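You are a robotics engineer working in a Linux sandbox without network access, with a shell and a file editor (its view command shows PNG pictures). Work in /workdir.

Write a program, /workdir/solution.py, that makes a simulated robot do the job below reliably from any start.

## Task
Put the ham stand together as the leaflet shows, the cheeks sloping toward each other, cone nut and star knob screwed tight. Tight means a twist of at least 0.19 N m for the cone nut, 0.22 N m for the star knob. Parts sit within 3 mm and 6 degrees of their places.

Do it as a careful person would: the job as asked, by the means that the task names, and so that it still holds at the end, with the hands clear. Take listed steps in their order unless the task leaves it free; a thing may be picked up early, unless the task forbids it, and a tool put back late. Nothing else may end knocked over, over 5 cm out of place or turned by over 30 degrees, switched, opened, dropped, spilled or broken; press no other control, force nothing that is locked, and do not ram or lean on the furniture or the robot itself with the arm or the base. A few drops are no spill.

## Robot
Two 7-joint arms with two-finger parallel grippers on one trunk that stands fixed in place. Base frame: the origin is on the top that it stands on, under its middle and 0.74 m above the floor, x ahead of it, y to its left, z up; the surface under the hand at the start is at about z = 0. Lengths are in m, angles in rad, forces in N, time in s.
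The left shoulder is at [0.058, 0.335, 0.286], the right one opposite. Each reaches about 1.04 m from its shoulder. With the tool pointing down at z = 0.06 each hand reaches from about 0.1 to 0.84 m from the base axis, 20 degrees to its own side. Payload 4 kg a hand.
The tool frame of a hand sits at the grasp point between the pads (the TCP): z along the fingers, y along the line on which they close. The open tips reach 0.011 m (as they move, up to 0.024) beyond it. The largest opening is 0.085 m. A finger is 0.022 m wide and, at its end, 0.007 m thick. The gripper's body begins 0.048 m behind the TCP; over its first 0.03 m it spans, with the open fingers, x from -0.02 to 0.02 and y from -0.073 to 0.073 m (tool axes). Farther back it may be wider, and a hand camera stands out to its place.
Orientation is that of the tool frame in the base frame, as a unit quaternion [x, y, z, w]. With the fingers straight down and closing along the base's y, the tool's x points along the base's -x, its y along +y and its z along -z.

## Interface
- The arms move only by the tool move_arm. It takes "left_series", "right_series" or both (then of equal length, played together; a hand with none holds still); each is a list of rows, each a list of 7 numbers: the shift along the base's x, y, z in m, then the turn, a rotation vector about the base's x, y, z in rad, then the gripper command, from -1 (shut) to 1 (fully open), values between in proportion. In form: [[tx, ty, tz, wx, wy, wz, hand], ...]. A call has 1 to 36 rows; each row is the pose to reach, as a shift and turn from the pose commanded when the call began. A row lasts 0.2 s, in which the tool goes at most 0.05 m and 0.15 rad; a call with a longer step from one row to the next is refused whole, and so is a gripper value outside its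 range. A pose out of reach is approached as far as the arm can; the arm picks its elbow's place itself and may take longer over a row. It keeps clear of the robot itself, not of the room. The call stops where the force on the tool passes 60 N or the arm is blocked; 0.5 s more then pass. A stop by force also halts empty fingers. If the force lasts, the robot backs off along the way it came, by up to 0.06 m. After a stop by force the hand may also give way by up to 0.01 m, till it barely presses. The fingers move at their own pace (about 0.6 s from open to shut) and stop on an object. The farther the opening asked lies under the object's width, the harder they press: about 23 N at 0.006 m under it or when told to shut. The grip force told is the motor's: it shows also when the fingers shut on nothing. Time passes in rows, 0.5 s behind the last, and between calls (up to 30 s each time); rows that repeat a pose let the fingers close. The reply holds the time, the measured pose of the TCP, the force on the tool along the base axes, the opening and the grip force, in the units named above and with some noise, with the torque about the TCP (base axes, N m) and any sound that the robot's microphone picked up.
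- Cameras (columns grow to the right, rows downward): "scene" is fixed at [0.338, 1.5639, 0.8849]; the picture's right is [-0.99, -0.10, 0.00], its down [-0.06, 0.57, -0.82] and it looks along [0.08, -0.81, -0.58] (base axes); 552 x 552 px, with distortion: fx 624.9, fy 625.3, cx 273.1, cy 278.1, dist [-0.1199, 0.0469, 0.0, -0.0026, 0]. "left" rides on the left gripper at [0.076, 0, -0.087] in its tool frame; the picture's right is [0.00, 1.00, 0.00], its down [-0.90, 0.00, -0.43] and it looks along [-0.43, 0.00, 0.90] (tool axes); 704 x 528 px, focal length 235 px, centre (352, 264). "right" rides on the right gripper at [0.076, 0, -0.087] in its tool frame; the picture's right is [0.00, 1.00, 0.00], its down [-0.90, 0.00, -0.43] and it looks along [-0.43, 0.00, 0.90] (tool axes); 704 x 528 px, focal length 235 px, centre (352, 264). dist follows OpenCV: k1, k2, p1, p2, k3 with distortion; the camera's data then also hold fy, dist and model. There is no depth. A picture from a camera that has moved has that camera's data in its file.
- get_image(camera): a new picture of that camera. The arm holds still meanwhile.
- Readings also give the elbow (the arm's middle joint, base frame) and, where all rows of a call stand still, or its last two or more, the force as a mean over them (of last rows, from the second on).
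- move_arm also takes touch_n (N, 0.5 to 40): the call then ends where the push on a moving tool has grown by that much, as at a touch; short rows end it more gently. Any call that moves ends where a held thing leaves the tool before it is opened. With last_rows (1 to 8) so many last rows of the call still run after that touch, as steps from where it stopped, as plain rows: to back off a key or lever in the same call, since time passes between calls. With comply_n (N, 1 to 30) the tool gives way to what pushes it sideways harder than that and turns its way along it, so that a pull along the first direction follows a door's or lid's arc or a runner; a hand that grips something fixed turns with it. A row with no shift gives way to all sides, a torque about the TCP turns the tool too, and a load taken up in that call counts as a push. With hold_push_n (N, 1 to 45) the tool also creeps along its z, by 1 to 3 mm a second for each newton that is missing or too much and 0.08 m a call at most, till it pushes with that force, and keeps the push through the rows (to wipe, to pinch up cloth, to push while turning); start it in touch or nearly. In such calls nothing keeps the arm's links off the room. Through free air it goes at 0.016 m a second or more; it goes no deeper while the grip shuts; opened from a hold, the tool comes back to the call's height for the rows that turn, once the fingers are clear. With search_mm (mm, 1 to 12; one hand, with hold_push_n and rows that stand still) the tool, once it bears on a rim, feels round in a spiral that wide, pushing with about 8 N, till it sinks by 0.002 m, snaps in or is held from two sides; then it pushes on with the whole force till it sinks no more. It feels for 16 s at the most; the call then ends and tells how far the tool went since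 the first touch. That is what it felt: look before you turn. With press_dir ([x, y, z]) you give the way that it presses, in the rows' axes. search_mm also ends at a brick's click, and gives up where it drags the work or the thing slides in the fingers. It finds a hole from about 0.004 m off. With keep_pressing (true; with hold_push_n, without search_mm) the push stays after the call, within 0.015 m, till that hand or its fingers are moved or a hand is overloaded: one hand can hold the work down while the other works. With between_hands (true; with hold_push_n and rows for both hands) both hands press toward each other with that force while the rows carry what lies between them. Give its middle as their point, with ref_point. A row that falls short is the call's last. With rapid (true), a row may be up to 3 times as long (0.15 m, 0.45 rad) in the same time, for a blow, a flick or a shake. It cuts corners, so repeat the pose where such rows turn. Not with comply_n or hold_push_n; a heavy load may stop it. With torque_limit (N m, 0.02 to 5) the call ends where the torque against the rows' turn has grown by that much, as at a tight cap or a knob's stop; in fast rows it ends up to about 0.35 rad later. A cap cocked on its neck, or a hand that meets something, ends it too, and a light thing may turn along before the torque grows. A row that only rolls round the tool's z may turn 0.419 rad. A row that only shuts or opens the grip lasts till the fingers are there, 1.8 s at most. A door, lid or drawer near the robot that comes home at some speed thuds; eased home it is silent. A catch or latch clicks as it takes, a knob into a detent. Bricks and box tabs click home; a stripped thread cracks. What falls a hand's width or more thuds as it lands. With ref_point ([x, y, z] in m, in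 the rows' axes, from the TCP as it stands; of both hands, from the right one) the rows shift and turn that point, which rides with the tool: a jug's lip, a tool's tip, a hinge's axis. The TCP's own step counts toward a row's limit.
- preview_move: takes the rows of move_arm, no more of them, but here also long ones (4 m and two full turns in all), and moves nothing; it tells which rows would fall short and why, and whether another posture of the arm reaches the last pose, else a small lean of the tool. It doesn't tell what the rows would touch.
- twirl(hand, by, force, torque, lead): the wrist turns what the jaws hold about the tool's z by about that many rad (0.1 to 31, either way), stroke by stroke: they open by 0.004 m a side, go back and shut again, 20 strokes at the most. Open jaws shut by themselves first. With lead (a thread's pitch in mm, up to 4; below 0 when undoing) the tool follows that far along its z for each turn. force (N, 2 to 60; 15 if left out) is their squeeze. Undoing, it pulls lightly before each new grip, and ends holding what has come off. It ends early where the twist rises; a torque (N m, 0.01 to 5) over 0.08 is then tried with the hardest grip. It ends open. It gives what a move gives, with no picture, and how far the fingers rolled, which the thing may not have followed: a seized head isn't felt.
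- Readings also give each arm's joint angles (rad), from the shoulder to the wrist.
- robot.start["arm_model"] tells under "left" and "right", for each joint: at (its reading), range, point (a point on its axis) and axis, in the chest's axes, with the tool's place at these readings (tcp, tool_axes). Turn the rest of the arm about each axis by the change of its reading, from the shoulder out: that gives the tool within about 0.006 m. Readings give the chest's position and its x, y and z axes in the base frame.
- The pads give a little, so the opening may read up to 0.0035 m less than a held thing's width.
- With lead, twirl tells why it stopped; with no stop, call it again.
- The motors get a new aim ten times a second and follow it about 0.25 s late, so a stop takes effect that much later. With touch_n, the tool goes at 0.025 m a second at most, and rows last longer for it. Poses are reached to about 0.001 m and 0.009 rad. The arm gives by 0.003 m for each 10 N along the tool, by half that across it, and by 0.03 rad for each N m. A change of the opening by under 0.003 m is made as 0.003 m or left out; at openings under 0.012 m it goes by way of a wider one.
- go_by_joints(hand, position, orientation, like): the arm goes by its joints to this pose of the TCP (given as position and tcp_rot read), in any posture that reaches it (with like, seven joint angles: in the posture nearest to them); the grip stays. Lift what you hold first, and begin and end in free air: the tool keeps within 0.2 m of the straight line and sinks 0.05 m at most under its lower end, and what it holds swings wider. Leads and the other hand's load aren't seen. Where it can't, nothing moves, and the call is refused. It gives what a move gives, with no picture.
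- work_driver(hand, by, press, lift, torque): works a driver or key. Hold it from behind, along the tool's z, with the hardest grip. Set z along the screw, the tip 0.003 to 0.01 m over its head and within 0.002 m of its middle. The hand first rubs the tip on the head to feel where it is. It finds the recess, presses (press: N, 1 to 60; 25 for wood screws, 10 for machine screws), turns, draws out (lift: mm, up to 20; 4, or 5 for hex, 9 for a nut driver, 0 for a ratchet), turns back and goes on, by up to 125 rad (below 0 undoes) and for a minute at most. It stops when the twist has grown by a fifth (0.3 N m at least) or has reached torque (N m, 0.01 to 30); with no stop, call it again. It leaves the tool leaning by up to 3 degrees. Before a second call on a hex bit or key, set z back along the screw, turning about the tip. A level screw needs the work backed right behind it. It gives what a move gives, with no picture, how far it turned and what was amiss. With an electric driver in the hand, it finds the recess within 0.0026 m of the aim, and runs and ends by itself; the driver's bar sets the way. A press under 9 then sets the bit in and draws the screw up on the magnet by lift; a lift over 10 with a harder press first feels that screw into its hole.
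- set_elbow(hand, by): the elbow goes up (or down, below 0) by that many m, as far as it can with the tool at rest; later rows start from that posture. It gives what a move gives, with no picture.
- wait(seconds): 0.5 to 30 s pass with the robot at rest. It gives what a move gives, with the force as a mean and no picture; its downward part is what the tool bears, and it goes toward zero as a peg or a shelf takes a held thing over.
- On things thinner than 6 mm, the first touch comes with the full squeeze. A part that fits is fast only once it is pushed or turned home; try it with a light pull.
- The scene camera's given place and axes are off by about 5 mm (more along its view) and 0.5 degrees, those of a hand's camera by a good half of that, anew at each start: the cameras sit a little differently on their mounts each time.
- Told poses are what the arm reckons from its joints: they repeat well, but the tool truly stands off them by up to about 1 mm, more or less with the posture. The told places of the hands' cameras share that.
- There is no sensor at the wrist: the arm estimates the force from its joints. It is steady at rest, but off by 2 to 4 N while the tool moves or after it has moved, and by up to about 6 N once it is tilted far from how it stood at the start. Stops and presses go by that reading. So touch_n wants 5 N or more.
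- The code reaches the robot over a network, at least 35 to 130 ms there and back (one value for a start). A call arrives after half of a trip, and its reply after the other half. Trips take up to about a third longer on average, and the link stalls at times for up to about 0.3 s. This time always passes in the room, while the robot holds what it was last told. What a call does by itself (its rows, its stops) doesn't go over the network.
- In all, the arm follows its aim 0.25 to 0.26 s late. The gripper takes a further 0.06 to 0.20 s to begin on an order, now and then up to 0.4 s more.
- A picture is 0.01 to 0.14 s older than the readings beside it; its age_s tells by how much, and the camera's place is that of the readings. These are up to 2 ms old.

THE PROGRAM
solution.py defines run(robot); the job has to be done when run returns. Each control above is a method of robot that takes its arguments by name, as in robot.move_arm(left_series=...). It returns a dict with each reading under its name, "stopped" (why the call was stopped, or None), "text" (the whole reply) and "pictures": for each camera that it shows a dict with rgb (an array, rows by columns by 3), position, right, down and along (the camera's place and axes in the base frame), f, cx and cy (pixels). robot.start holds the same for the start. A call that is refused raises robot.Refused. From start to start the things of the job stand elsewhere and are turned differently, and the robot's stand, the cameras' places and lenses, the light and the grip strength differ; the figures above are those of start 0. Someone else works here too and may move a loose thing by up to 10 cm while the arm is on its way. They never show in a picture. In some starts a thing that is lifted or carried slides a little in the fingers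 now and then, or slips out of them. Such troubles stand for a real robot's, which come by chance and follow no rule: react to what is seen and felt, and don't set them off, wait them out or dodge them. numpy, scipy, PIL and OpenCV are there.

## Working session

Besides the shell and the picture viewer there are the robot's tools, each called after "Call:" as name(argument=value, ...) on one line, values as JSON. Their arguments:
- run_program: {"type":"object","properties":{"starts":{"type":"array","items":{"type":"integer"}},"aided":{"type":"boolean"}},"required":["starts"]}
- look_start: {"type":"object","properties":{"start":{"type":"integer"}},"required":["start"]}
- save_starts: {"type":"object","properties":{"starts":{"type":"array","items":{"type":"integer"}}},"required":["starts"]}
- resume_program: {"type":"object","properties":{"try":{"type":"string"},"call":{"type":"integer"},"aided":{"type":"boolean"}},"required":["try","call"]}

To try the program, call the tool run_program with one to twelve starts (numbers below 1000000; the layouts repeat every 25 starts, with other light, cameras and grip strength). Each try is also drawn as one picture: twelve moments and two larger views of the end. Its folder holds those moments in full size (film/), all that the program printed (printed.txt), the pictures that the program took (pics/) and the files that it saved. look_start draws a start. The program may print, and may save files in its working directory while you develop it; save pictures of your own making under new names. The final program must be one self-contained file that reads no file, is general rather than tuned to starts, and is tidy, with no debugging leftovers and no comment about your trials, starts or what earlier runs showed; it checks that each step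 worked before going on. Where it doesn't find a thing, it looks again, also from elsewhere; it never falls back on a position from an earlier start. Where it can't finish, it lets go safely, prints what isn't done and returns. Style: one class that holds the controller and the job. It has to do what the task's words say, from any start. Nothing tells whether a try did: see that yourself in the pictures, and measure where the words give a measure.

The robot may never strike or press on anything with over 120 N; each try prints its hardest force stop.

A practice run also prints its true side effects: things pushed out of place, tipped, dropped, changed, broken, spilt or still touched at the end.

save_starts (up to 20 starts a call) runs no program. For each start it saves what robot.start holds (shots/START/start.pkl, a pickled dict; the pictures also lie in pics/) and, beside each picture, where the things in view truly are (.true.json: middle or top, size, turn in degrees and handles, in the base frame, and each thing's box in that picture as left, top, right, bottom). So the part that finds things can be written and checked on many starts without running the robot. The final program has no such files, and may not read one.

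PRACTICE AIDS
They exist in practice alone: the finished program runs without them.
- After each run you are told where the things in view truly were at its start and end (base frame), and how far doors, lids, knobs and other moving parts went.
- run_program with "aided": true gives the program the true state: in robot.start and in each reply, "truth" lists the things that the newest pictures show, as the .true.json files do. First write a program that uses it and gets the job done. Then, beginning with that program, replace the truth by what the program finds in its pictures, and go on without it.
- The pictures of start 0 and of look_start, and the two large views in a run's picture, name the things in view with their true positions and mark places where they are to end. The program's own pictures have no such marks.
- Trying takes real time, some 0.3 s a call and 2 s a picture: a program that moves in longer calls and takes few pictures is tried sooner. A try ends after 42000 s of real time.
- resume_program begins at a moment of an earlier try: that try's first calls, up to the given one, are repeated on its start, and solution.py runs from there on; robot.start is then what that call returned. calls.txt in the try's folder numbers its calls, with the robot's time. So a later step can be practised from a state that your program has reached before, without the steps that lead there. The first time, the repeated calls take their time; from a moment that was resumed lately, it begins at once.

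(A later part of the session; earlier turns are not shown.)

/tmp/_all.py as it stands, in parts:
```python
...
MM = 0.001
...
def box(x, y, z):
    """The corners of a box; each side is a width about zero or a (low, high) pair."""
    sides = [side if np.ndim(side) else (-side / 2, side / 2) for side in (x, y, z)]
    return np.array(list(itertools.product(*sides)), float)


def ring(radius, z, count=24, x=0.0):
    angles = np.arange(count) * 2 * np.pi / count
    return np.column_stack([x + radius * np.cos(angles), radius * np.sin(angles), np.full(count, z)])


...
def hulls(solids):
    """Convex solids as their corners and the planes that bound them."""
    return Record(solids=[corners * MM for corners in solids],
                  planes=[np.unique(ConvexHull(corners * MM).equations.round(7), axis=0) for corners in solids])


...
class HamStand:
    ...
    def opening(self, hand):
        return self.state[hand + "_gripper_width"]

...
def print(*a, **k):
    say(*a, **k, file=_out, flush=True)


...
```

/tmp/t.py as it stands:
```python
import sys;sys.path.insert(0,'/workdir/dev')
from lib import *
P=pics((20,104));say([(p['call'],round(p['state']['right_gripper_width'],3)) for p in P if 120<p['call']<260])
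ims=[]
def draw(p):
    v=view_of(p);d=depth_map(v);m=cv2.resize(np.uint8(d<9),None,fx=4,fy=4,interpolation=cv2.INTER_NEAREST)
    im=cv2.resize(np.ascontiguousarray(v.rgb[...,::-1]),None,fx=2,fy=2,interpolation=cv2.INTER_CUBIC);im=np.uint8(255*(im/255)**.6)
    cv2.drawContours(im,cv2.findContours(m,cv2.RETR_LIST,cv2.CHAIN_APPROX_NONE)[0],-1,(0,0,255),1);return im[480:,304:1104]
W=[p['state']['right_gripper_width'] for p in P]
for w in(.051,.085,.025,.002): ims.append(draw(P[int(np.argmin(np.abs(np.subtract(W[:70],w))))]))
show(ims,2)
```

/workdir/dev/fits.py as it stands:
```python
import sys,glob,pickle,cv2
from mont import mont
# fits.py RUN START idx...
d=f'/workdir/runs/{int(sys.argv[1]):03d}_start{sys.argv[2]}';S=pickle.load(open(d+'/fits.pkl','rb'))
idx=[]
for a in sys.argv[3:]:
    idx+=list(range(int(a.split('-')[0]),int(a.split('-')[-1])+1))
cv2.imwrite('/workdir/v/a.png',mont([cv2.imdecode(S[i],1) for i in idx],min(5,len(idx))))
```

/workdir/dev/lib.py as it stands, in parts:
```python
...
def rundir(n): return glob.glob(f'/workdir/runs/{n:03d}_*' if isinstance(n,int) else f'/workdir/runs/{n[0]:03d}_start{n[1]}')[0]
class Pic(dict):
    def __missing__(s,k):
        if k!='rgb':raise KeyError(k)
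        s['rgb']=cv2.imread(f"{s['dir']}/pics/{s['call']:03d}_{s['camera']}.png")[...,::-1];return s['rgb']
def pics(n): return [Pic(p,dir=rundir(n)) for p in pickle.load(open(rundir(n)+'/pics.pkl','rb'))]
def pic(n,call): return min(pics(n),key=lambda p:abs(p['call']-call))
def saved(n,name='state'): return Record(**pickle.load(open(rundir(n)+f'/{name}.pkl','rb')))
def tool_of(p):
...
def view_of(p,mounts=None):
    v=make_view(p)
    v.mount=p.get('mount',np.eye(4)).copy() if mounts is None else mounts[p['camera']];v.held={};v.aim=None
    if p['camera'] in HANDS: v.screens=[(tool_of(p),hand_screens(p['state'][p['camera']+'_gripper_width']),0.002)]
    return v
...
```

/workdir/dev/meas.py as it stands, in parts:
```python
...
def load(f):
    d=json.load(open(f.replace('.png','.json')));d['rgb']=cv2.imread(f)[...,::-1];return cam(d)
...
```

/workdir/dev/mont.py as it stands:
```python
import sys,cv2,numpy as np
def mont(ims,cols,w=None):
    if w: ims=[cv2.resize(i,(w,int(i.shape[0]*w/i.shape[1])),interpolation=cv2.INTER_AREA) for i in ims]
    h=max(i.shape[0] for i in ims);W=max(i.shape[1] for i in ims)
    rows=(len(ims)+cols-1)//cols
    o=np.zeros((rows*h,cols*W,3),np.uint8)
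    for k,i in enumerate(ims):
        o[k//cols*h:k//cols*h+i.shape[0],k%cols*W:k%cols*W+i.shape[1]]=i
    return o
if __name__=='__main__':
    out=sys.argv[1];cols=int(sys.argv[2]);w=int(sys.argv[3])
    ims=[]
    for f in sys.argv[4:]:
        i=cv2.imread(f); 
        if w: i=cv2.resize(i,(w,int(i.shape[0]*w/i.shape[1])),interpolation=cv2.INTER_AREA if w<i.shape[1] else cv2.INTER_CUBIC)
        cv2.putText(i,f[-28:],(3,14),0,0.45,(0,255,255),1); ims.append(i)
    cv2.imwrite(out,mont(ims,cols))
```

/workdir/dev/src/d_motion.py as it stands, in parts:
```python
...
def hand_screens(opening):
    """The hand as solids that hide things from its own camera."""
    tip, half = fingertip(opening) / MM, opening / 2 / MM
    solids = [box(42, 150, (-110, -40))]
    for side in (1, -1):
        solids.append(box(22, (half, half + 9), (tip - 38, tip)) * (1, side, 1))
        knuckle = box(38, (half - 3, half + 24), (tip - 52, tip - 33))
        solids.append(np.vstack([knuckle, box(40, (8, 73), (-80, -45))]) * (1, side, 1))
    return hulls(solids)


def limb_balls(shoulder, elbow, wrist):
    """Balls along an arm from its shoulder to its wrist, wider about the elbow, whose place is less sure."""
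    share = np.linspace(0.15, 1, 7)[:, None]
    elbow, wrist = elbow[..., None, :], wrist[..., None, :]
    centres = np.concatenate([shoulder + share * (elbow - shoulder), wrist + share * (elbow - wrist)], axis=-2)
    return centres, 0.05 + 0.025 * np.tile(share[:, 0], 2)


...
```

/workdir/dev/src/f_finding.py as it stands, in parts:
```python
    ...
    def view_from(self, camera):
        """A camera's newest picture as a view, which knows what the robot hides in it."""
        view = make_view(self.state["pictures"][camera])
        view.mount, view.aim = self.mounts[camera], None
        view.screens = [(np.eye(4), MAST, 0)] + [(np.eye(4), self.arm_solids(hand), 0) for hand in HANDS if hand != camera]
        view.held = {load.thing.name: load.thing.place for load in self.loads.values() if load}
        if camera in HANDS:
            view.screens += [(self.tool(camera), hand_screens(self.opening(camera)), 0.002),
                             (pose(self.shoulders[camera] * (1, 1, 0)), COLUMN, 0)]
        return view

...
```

```bash
cd /workdir/dev && grep -n get_image ../runs/020_start104/calls.txt | head -3; python3 - <<'EOF'
s=open('lib.py').read()
s=s.replace("""cv2.imread(f"{s['dir']}/pics/{s['call']:03d}_{s['camera']}.png")""","cv2.imread(s['file'])")
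s=s.replace("def pics(n): return [Pic(p,dir=rundir(n)) for p in pickle.load(open(rundir(n)+'/pics.pkl','rb'))]","""def pics(n):
    F=sorted(glob.glob(rundir(n)+'/pics/*.png'),key=lambda f:int(os.path.basename(f).split('_')[0]));P=pickle.load(open(rundir(n)+'/pics.pkl','rb'))
    return [Pic(p,file=f) for p,f in zip(P,F[len(F)-len(P):])]""")
open('lib.py','w').write(s)
EOF
sed -i 's/say(\[(p.*$//' /tmp/t.py; rm -f ../v/a.png; python3 /tmp/t.py
```

```text
13:13 26.0 s get_image
18:18 33.2 s get_image
21:21 37.2 s get_image
```

View /workdir/v/a.png

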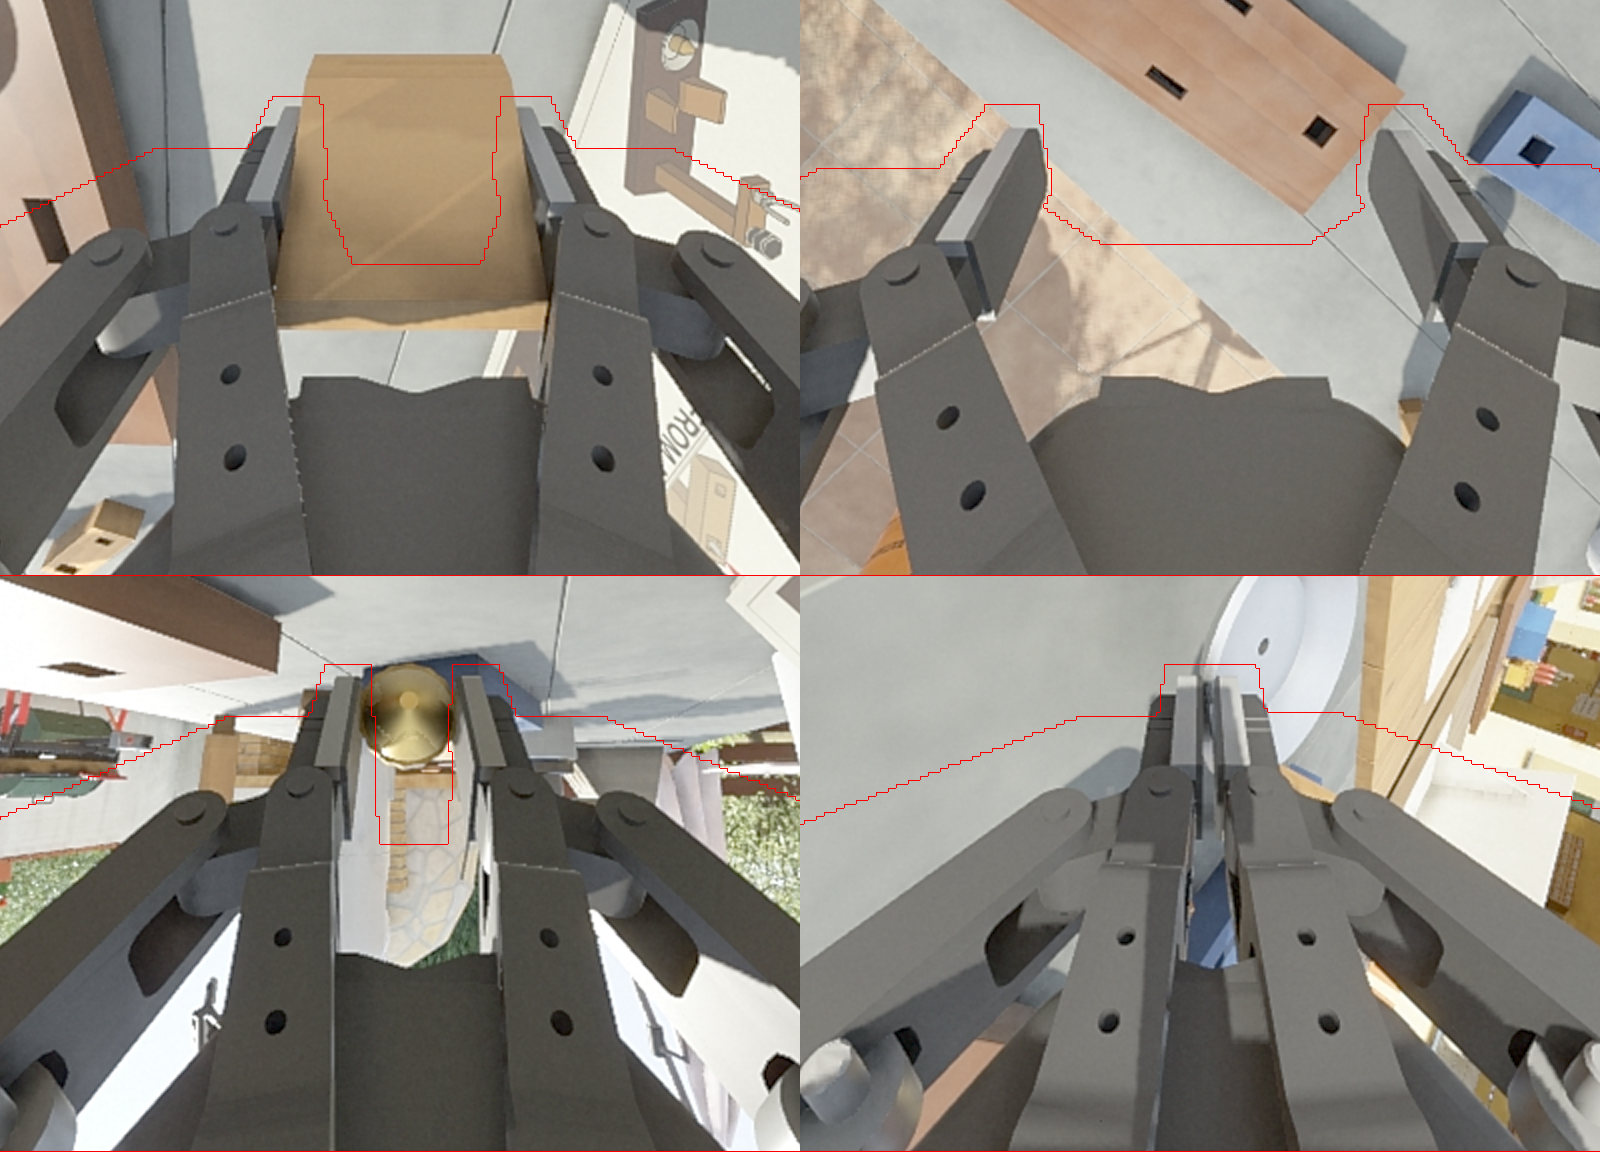

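```bash
cd /workdir/dev && python3 - <<'EOF'
p='src/d_motion.py';s=open(p).read()
a=s.index("    solids = [box(42, 150, (-110, -40))]");b=s.index("def limb_balls")
s=s[:a]+'''    finger = [box(23, (half + 1.5, half + 8), (tip - 38, tip + 1)),
              np.vstack([box(16, (half + 7, half + 11), (tip - 6, tip)), box(22, (half + 4, half + 17), (tip - 52, tip - 36))]),
              np.vstack([box(39, (half - 5, half + 7), (tip - 52, tip - 46)), box(39, (6, 20), (-95, -85))]),
              np.vstack([box(30, (half + 5, half + 29), (tip - 56, tip - 46)), box(30, (20, 78), (-110, -80))])]
    palm = np.vstack([box(34, 34, (-60, -52)), ring(38, -110, 8), ring(38, -76, 8)])
    return hulls([palm] + [solid * (1, side, 1) for solid in finger for side in (1, -1)])


'''+s[b:]
open(p,'w').write(s)
p='src/f_finding.py';s=open(p).read()
s=s.replace("hand_screens(self.opening(camera)), 0.002)","hand_screens(self.opening(camera)), 0.7 * MM)")
open(p,'w').write(s)
s=open('lib.py').read()
s=s.replace("_gripper_width']),0.002)]","_gripper_width']),0.0007)]")
open('lib.py','w').write(s)
EOF
sed -i 's/^show(ims,2)/show([cv2.resize(i,None,fx=.6,fy=.6) for i in ims],4)/; s/cv2.CHAIN_APPROX_NONE)\[0\],-1,(0,0,255),1)/cv2.CHAIN_APPROX_NONE)[0],-1,(0,0,255),2)/' /tmp/t.py; rm -f ../v/a.png; python3 /tmp/t.py; cd ..;  sed -n '/===== hoof/,$p' runs/020_start104/log.txt | cut -c1-135 | head -30
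```

```text
===== hoof rest call 777 t 1644.0
   locate hoof rest 777
    regain hoof rest merit 0.63 moved [-0.6 -0.3 -2.0] 0.1deg err [1.0 1.0 -2.3] tilt 0/0 dyaw -0 #158 0.7s
    seek hoof rest v2 r0.12 merit 0.63 err [0.9 1.0 -2.3] tilt 0/0 dyaw -0 #159 0.6s
    seek hoof rest v2 r0.12 tumbled merit 0.63 err [0.9 1.0 -2.4] tilt 0/0 dyaw -0 #160 0.7s
    track hoof rest 0.70 moved [0.0 0.0 -0.1] [ 0. -0. -0.] err [1.0 1.0 -2.4] tilt 0/0 dyaw -0 #161
   inspect hoof rest False [-354.0 127.7 -170.1] 6.2deg
   plan hoof rest right cost 0.78 direct True grip [-0.1 0.0 66.5] z[ 0.26  0.   -0.97] w0.062 lean 15 0.0s
    track hoof rest 0.70 moved [0.2 0.2 0.4] [ 0.1 -0.1 -0.1] err [1.1 1.2 -2.0] tilt 0/0 dyaw -1 #162
    inhand hoof rest merit 0.61 moved [-1.6 -0.5 2.6] 0.8deg err [-0.0 1.6 -5.4] tilt 1/0 dyaw -0 #163 0.3s
    inhand hoof rest merit 0.46 moved [0.3 0.4 -0.3] 4.4deg err [0.9 -0.6 -3.8] tilt 3/2 dyaw -5 #164 0.3s
    track arm 0.88 moved [-0.2 0.7 -0.3] [-0.1 -0.2 -0. ] err [1.4 1.2 -1.6] tilt 2/180 dyaw -0 #165
    inhand hoof rest merit 0.44 moved [-0.2 0.2 -0.3] 3.3deg err [0.3 -1.1 -2.7] tilt 2/2 dyaw -7 #166 0.3s
    track arm 0.87 moved [-0.1 -0.1 0.6] [-0.1 -0.1  0. ] err [1.3 1.2 -1.1] tilt 1/180 dyaw -0 #167
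    inhand hoof rest merit 0.50 moved [-1.1 -0.5 1.4] 2.1deg err [-0.2 0.6 -4.8] tilt 2/2 dyaw -4 #168 0.3s
    track arm 0.84 moved [0.1 -0.1 0.0] [-0.1 -0.1 -0. ] err [1.4 1.1 -1.1] tilt 1/180 dyaw -0 #169
    inhand hoof rest merit 0.57 moved [-0.3 0.5 0.5] 1.1deg err [-0.1 0.2 -4.9] tilt 1/2 dyaw -3 #170 0.3s
    lower True [0.3 1.0 9.6] F[-0.8  0.1  1.4]
    inhand hoof rest merit 0.60 moved [1.2 -0.1 2.5] 6.3deg err [-1.2 1.3 -8.4] tilt 5/6 dyaw -3 <<<BAD #171 0.3s
   locate hoof rest 819
    regain hoof rest merit 0.61 moved [4.1 -4.7 -6.9] 5.9deg err [0.9 -0.3 -1.3] tilt 1/2 dyaw -1 #172 0.6s
    seek hoof rest v2 r0.12 merit 0.26 err [112.1 -75.3 -166.4] tilt 0/2 dyaw 8 <<<BAD #173 0.6s
    seek hoof rest v2 r0.12 tumbled merit 0.27 err [112.8 -75.6 -167.8] tilt 32/2 dyaw -35 <<<BAD #174 0.6s
    track hoof rest 0.73 moved [-0.5 0.9 -1.3] [ 0.8  0.5 -0. ] err [0.7 0.0 -2.6] tilt 2/2 dyaw -1 #175
    track arm 0.64 moved [0.9 -0.9 -1.1] [-0.1  0.2  0.3] err [-2.7 3.2 -1.2] tilt 1/178 dyaw -0 #176
   inspect hoof rest False [4.1 -3.4 -1.8] 1.3deg
   plan hoof rest right cost 0.50 direct True grip [0.0 0.0 66.5] z[ 0.  0. -1.] w0.062 lean 2 0.0s
    track hoof rest 0.77 moved [0.1 0.0 1.2] [ 0.  -0.1  0.1] err [0.7 0.0 -1.4] tilt 2/2 dyaw -1 #177
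    inhand hoof rest merit 0.64 moved [-0.9 -0.3 2.4] 1.5deg err [0.1 0.9 -4.3] tilt 3/2 dyaw -0 #178 0.3s
    inhand hoof rest merit 0.56 moved [0.2 2.1 -0.9] 1.0deg err [1.3 0.5 -3.1] tilt 2/2 dyaw -0 #179 0.3s
```

View /workdir/v/a.png

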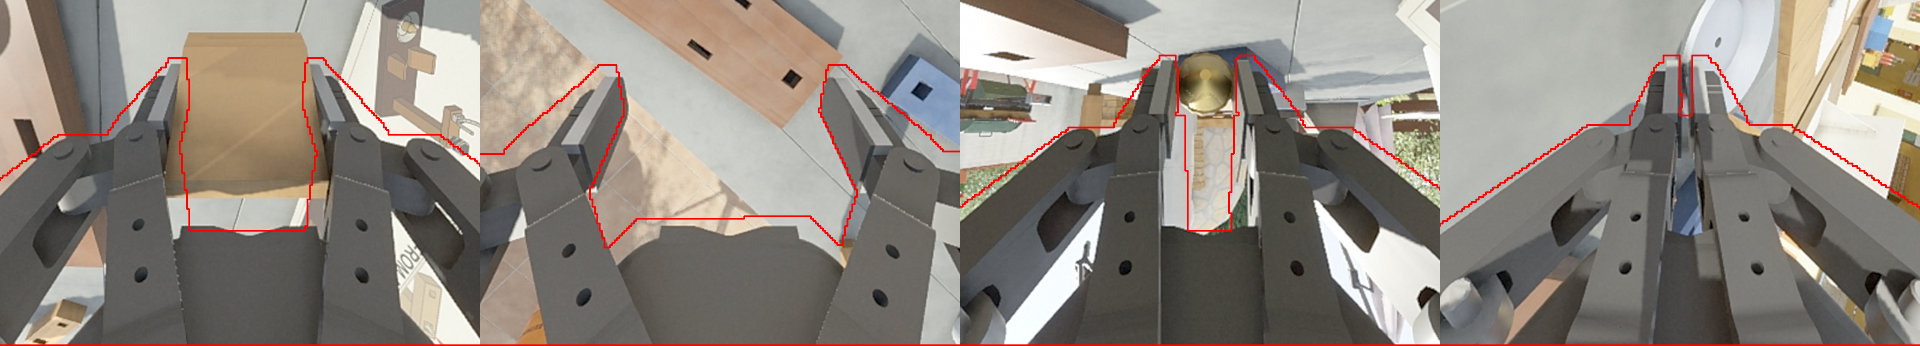

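```bash
cd /workdir; rm -f v/a.png; python3 dev/fits.py 20 104 158 162 163 164 166 168 170 171 175 176; sed -n '/===== hoof/,$p' runs/020_start113/log.txt | cut -c1-135 | grep -v seek | head -16
```

```text
===== hoof rest call 605 t 1395.1
   locate hoof rest 605
    regain hoof rest merit 0.67 moved [-0.1 -0.7 0.7] 1.1deg err [0.6 1.5 -1.5] tilt 0/0 dyaw 0 #131 0.6s
    track hoof rest 0.72 moved [0.0 0.1 0.0] [ 0.1 -0.   0. ] err [0.7 1.5 -1.4] tilt 0/0 dyaw 0 #134
   inspect hoof rest False [-330.1 279.6 -169.7] 82.1deg
   plan hoof rest right cost 0.75 direct True grip [-0.1 0.0 66.5] z[ 0.26  0.   -0.97] w0.062 lean 15 0.0s
    track hoof rest 0.75 moved [-0.3 0.8 0.7] [0.2 0.  0.2] err [0.3 2.2 -0.7] tilt 0/0 dyaw 1 #135
    inhand hoof rest merit 0.62 moved [-1.2 0.3 1.9] 1.8deg err [-0.1 0.7 -2.3] tilt 2/0 dyaw 1 #136 0.3s
    inhand hoof rest merit 0.56 moved [-2.2 -0.1 1.6] 0.4deg err [1.4 2.1 -3.1] tilt 3/5 dyaw 0 #137 0.3s
    track arm 0.90 moved [0.3 -0.1 -0.4] [ 0.1 -0.2  0.3] err [0.6 1.9 -0.5] tilt 3/0 dyaw 1 #138
    inhand hoof rest merit 0.54 moved [-0.0 0.0 -0.1] 0.3deg err [1.1 2.3 -2.9] tilt 3/5 dyaw 0 #139 0.3s
    lower True [0.9 0.4 13.7] F[2.1 0.7 1.4]
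    lower True [0.4 0.1 1.1] F[ 1.4 -1.  -0.3]
    inhand hoof rest merit 0.33 moved [-1.3 -0.5 -0.1] 0.6deg err [-0.5 1.5 -3.5] tilt 4/2 dyaw -0 #140 0.3s
   locate hoof rest 644
    regain hoof rest merit 0.64 moved [2.4 2.9 -2.9] 2.2deg err [0.9 1.4 -1.4] tilt 2/2 dyaw -0 #141 0.6s
```

View /workdir/v/a.png

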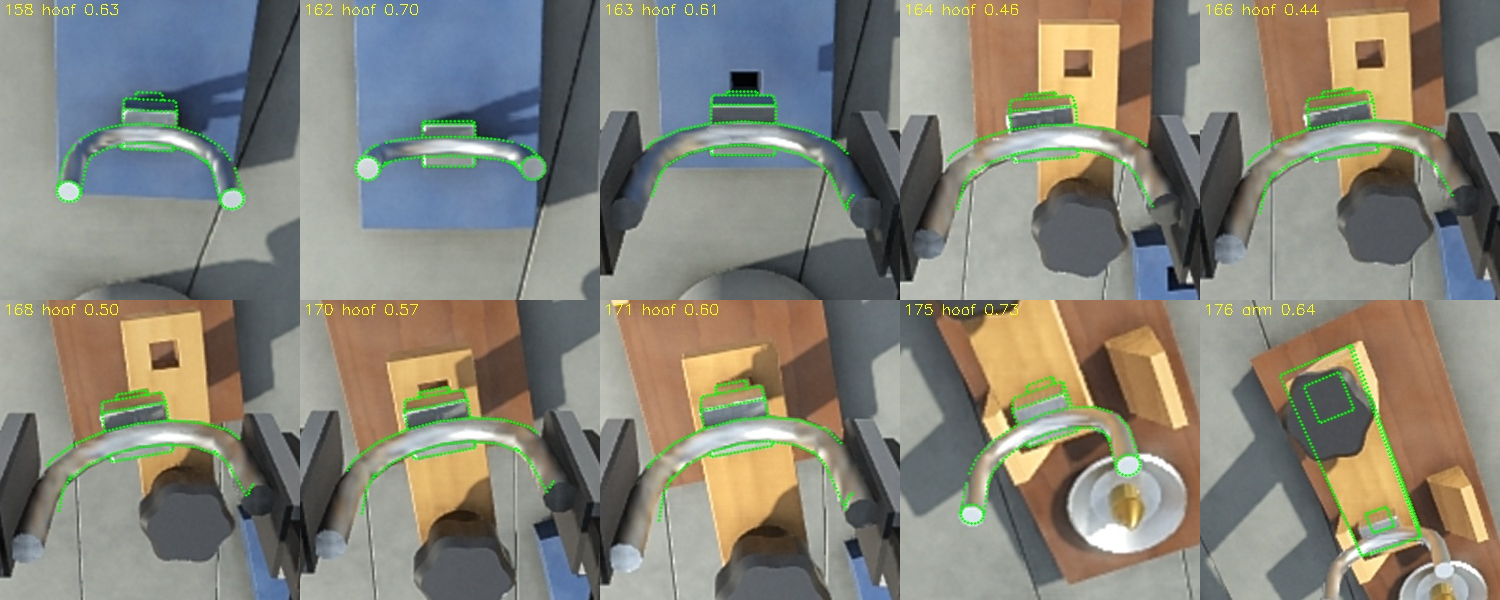

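```bash
cd /workdir/dev; cat > final.py <<'EOF'
import sys,glob,pickle,numpy as np
NOM={'steel dish':(-105,0,36),'cone nut':(-105,0,51),'stand post':(135,0,106),'stand arm':(100,0,187),'star knob':(135,0,210),'hoof rest':(65,0,219)}
def rel(T):
    b=T['ham stand board'];a=np.radians(b['yaw']);R=np.array([[np.cos(a),np.sin(a),0],[-np.sin(a),np.cos(a),0],[0,0,1]])
    out=[]
    for n,p in NOM.items():
        if n in T:
            d=1000*R@(np.array(T[n]['centre'])-(*b['centre'][:2],0))-p
            if np.linalg.norm(d)<25: out.append(f"{n.split()[-1]} {d[0]:.0f},{d[1]:.0f},{d[2]:.0f} t{min(T[n]['tilt'],180-T[n]['tilt'])}"+(f" y{(T[n]['yaw']-b['yaw']+45)%90-45:.0f}" if n[-4:] in('post',' arm','rest') else ''))
    return ' | '.join(out)
if __name__=='__main__':
  P=pickle.load(open(glob.glob(f'/workdir/runs/{int(sys.argv[1]):03d}_start{sys.argv[2]}')[0]+'/pics.pkl','rb'));T={};last=''
  for p in P:
    T.update({t['name']:t for t in p['truth']});r=rel(T)
    if 'post' in r:
        r=r[r.index('post'):]
        if r!=last: print(p['call'],r)
        last=r
EOF
python3 final.py 18 4 | tail -9; echo; python3 final.py 18 13 | tail -4; echo; python3 final.py 20 113
```

```text
306 post -1,-0,0 t0 y0 | knob 0,2,19 t1
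308 post -0,0,0 t0 y0 | knob -1,1,8 t0
310 post -1,-0,0 t0 y0 | knob -1,-0,7 t0
312 post -1,-0,0 t0 y-1 | knob -1,-0,5 t0
314 post -1,-0,0 t0 y-1 | knob -1,-0,3 t0
316 post -0,0,0 t0 y-1 | knob -0,0,0 t0
318 post -1,-0,0 t0 y1 | knob -1,-0,0 t0
341 post -1,2,0 t1 y1 | knob -2,4,0 t1
345 post -0,3,0 t1 y0 | knob -1,5,0 t1

333 post 0,2,0 t0 y0 | knob 0,2,5 t0
335 post 0,2,0 t0 y0 | knob 0,2,3 t0
337 post 0,2,0 t0 y0 | knob 0,2,0 t0
339 post 0,0,0 t0 y1 | knob 0,0,0 t0

380 post 1,0,0 t1 y0
386 post 0,-1,0 t0 y0
426 post 1,0,0 t0 y0 | arm 1,-0,0 t0 y1
432 post 0,-1,0 t0 y0 | arm -0,-0,-1 t3 y0
447 post 0,-1,0 t0 y1
456 post 0,-1,0 t0 y1 | arm 1,-0,16 t0 y2
462 post 0,-1,0 t0 y0 | arm -2,-1,-1 t24 y2
496 post 0,-1,0 t0 y0 | arm -2,-1,-1 t21 y0 | knob -4,-1,17 t3
499 post 0,-1,0 t0 y0 | arm -1,0,-1 t21 y0
501 post -1,-0,0 t0 y0 | arm -2,-0,-1 t21 y0 | knob -1,-4,16 t4
516 post 0,-1,0 t0 y0 | arm -0,-0,-1 t3 y0 | knob -0,-1,9 t4
518 post 1,0,0 t0 y0 | arm 0,0,-1 t3 y0
558 post 1,0,0 t0 y0 | arm 0,0,-1 t3 y0 | knob -1,-1,19 t1
561 post 1,0,0 t0 y0 | arm 0,0,-1 t3 y0
563 post 1,0,0 t0 y0 | arm 0,0,-1 t3 y0 | knob -1,-0,19 t2
569 post 0,-1,0 t1 y0 | arm -1,-1,-1 t3 y0 | knob -1,-1,8 t1
575 post 1,0,0 t0 y0 | arm -0,-0,-1 t3 y0 | knob 1,0,7 t0
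597 post -1,-0,0 t0 y0 | arm -0,-0,0 t0 y0 | knob -1,-0,0 t0
642 post -2,-0,0 t2 y0 | arm -5,0,-1 t2 y0 | knob -5,1,0 t2 | rest -4,1,3 t2 y1
648 post -3,0,1 t2 y0 | arm -6,0,-1 t2 y0 | knob -7,0,0 t2 | rest -7,-0,-2 t2 y1
664 post 0,-1,0 t0 y0 | arm -0,-0,0 t0 y0 | knob 0,-1,0 t0
677 post -2,-0,0 t1 y1 | arm -4,-0,0 t1 y1 | knob -4,0,0 t1 | rest -4,-0,-1 t2 y0
683 post -3,0,1 t2 y0 | arm -5,-1,-1 t2 y0 | knob -6,-0,0 t2 | rest -6,0,-2 t2 y0
```

```bash
cd /workdir; sed -n '/===== arm/,/===== hoof/p' runs/020_start113/log.txt | cut -c1-150 | grep -v "seek\|locate" | sed -n '7,60p' | sed 's/merit //; s/moved/mv/; s/star knob/knob/' | cut -c4-125
```

```text
 inhand arm 0.93 mv [0.9 -0.3 0.9] 0.6deg err [0.2 1.2 -0.7] tilt 0/1 dyaw -0 #81 0.3s
 inhand arm 0.85 mv [1.9 -0.2 0.1] 0.4deg err [0.9 2.0 -1.3] tilt 0/1 dyaw 0 #82 0.3s
 track post 0.71 mv [-0.3 -3.0 -0.0] [-0.   0.   0.8] err [0.1 -0.5 -6.0] tilt 0/0 dyaw 1 #83
 inhand arm 0.91 mv [-0.2 -0.6 0.3] 0.2deg err [0.5 1.7 -1.8] tilt 0/0 dyaw -0 #84 0.4s
 lower True [-0.2 0.2 21.2] F[ 0.7  0.2 -0.2]
 inhand arm 0.93 mv [-0.2 -0.3 0.5] 0.3deg err [0.7 1.9 -1.7] tilt 0/0 dyaw -0 #85 0.3s
 regain arm 0.94 mv [0.9 1.1 0.2] 1.1deg err [0.6 1.9 -0.6] tilt 1/3 dyaw 1 #86 0.6s
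 track arm 0.90 mv [-0.1 -0.1 -0.1] [-0.4  0.5  0. ] err [0.5 1.9 -0.7] tilt 2/3 dyaw 1 #87
 track post 0.69 mv [1.6 2.6 -0.0] [ 0.  -0.  -0.1] err [1.7 2.1 -6.0] tilt 0/0 dyaw 1 #88
inspect arm True [-0.5 -0.7 4.3] 1.8deg
plan arm right cost 0.38 direct True grip [15.0 0.0 28.0] z[ 0.  0. -1.] w0.036000000000000004 lean 2 0.0s
 track arm 0.92 mv [-0.0 -0.1 -0.2] [-0.3  0.4  0. ] err [0.6 1.9 -0.8] tilt 2/3 dyaw 1 #89
 inhand arm 0.92 mv [-0.4 -0.9 1.0] 1.1deg err [0.3 1.6 -1.6] tilt 3/3 dyaw -0 #90 0.3s
 inhand arm 0.84 mv [0.1 -0.1 -0.4] 0.2deg err [0.3 2.0 -1.6] tilt 0/1 dyaw -0 #91 0.3s
 track post 0.71 mv [-2.3 -2.5 0.0] [-0. -0.  1.] err [-0.7 -0.4 -6.0] tilt 0/0 dyaw 1 #92
 inhand arm 0.92 mv [-0.1 0.2 0.1] 0.2deg err [0.5 2.3 -1.4] tilt 0/1 dyaw 1 #93 0.3s
 lower True [1.1 -0.5 21.1] F[ 1.1 -0.3 -0.2]
 inhand arm 0.92 mv [-0.1 0.2 0.3] 1.3deg err [0.6 1.7 -1.7] tilt 1/0 dyaw 0 #94 0.3s
 regain arm 0.56 mv [1.7 2.6 -18.0] 4.0deg err [0.3 2.3 -2.7] tilt 5/24 dyaw -1 #95 0.6s
 track arm 0.57 mv [-0.1 -0.0 -0.4] [-0.2  0.2 -0. ] err [0.3 2.3 -3.1] tilt 5/24 dyaw -1 #98
 track post 0.67 mv [2.5 2.7 -0.0] [ 0.   0.  -0.9] err [1.8 2.3 -6.0] tilt 0/0 dyaw 1 #99
inspect arm True [0.1 0.5 1.9] 5.1deg
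== knob call 470 t 994.0
 regain knob 0.81 mv [-0.3 -1.1 0.7] 0.7deg err [0.1 1.3 -1.5] tilt 0/0 dyaw 0 #100 0.6s
 track knob 0.67 mv [0.0 0.3 1.5] [-0.1 -0.  -0.2] err [0.1 1.6 -0.0] tilt 0/0 dyaw 0 #101
inspect knob False [52.0 277.0 -194.2] 5.1deg
plan knob right cost 0.00 direct True grip [0.0 0.0 29.4] z[ 0.  0. -1.] w0.041 lean 0 0.1s
 track knob 0.47 mv [-0.2 1.2 0.0] [-0.   0.   2.5] err [-0.1 2.8 -0.0] tilt 0/0 dyaw 0 #102
 inhand knob 0.53 mv [1.4 -0.5 -0.6] 4.6deg err [2.2 2.2 1.6] tilt 3/1 dyaw 0 #103 0.3s
 inhand knob 0.47 mv [-2.2 -0.5 2.9] 2.7deg err [1.0 0.6 -2.1] tilt 7/2 dyaw 0 #104 0.3s
 track arm 0.56 mv [-0.7 -0.3 -1.6] [ 0.3  0.2 -2.2] err [-0.4 1.9 -4.7] tilt 5/24 dyaw -3 #105
 inhand knob 0.46 mv [1.3 -0.5 -1.3] 2.4deg err [1.9 0.9 -0.9] tilt 3/3 dyaw 0 #106 0.3s
 inhand knob 0.49 mv [-0.9 0.4 0.9] 1.3deg err [1.1 0.8 -1.9] tilt 6/5 dyaw 0 #107 0.3s
 track arm 0.48 mv [-0.7 -0.2 -1.4] [-0.2 -0.  -2.8] err [-1.1 2.7 -6.1] tilt 5/21 dyaw -4 #108
 inhand knob 0.54 mv [-1.8 -1.0 1.0] 3.8deg err [0.0 2.7 -2.4] tilt 2/4 dyaw 0 #109 0.3s
 lower True [-1.0 -7.0 13.8] F[2.3 0.8 0.9]
 lower True [0.8 -0.3 13.0] F[3.7 0.7 1.7]
 lower True [-0.1 0.2 13.2] F[1.2 0.1 0.3]
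 lower True [0.2 1.1 13.2] F[1.6 0.  2.3]
 lower True [0.8 -1.3 12.2] F[2.1 0.6 1.3]
 inhand knob 0.53 mv [-1.0 -0.2 0.5] 1.9deg err [0.8 1.6 -2.0] tilt 3/4 dyaw 0 #110 0.3s
b: the star knob did not go in; trying again
TROUBLE 516 RuntimeError: the knob did not go in
 inhand knob 0.59 mv [-0.0 -0.3 0.0] 1.7deg err [-0.2 1.4 -1.7] tilt 5/5 dyaw 0 #111 0.3s
set_down 518
 inhand knob 0.60 mv [0.4 -0.7 -1.3] 1.1deg err [1.1 1.6 -0.5] tilt 0/4 dyaw 0 #112 0.3s
 regain knob 0.80 mv [-0.7 -0.7 -1.7] 3.8deg err [0.7 2.0 -1.5] tilt 0/0 dyaw 0 #113 0.5s
 track knob 0.67 mv [-0.6 -0.2 1.5] [-0.1  0.2  0.7] err [0.2 1.9 -0.0] tilt 0/0 dyaw 0 #114
inspect knob False [74.2 -119.5 -191.3] 5.3deg
plan knob right cost 0.00 direct True grip [0.0 0.0 29.4] z[ 0.  0. -1.] w0.041 lean 0 0.1s
 track knob 0.48 mv [0.9 1.2 0.0] [-0.   0.   3.9] err [1.1 3.1 0.0] tilt 0/0 dyaw 0 #115
 inhand knob 0.54 mv [1.0 -0.4 -2.2] 4.4deg err [2.1 2.7 2.4] tilt 4/1 dyaw 0 #116 0.3s
 inhand knob 0.47 mv [-1.6 -0.2 2.4] 1.3deg err [1.6 0.7 -0.9] tilt 6/1 dyaw 0 #117 0.3s
 track arm 0.94 mv [0.6 -0.0 4.6] [-0.  -0.4  4.3] err [0.4 2.7 -1.5] tilt 5/3 dyaw 0 #118
```

```bash
cd /workdir && ls && wc -l dev/src/*.py
```

```text
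dev
pics
runs
shots
solution.py
start0
v
  117 dev/src/a_geometry.py
  167 dev/src/b_parts.py
  156 dev/src/c_vision.py
  170 dev/src/c_visionb.py
  151 dev/src/d_motion.py
  182 dev/src/e_control.py
  235 dev/src/f_finding.py
  115 dev/src/g_planning.py
  260 dev/src/h_job.py
 1553 total
```

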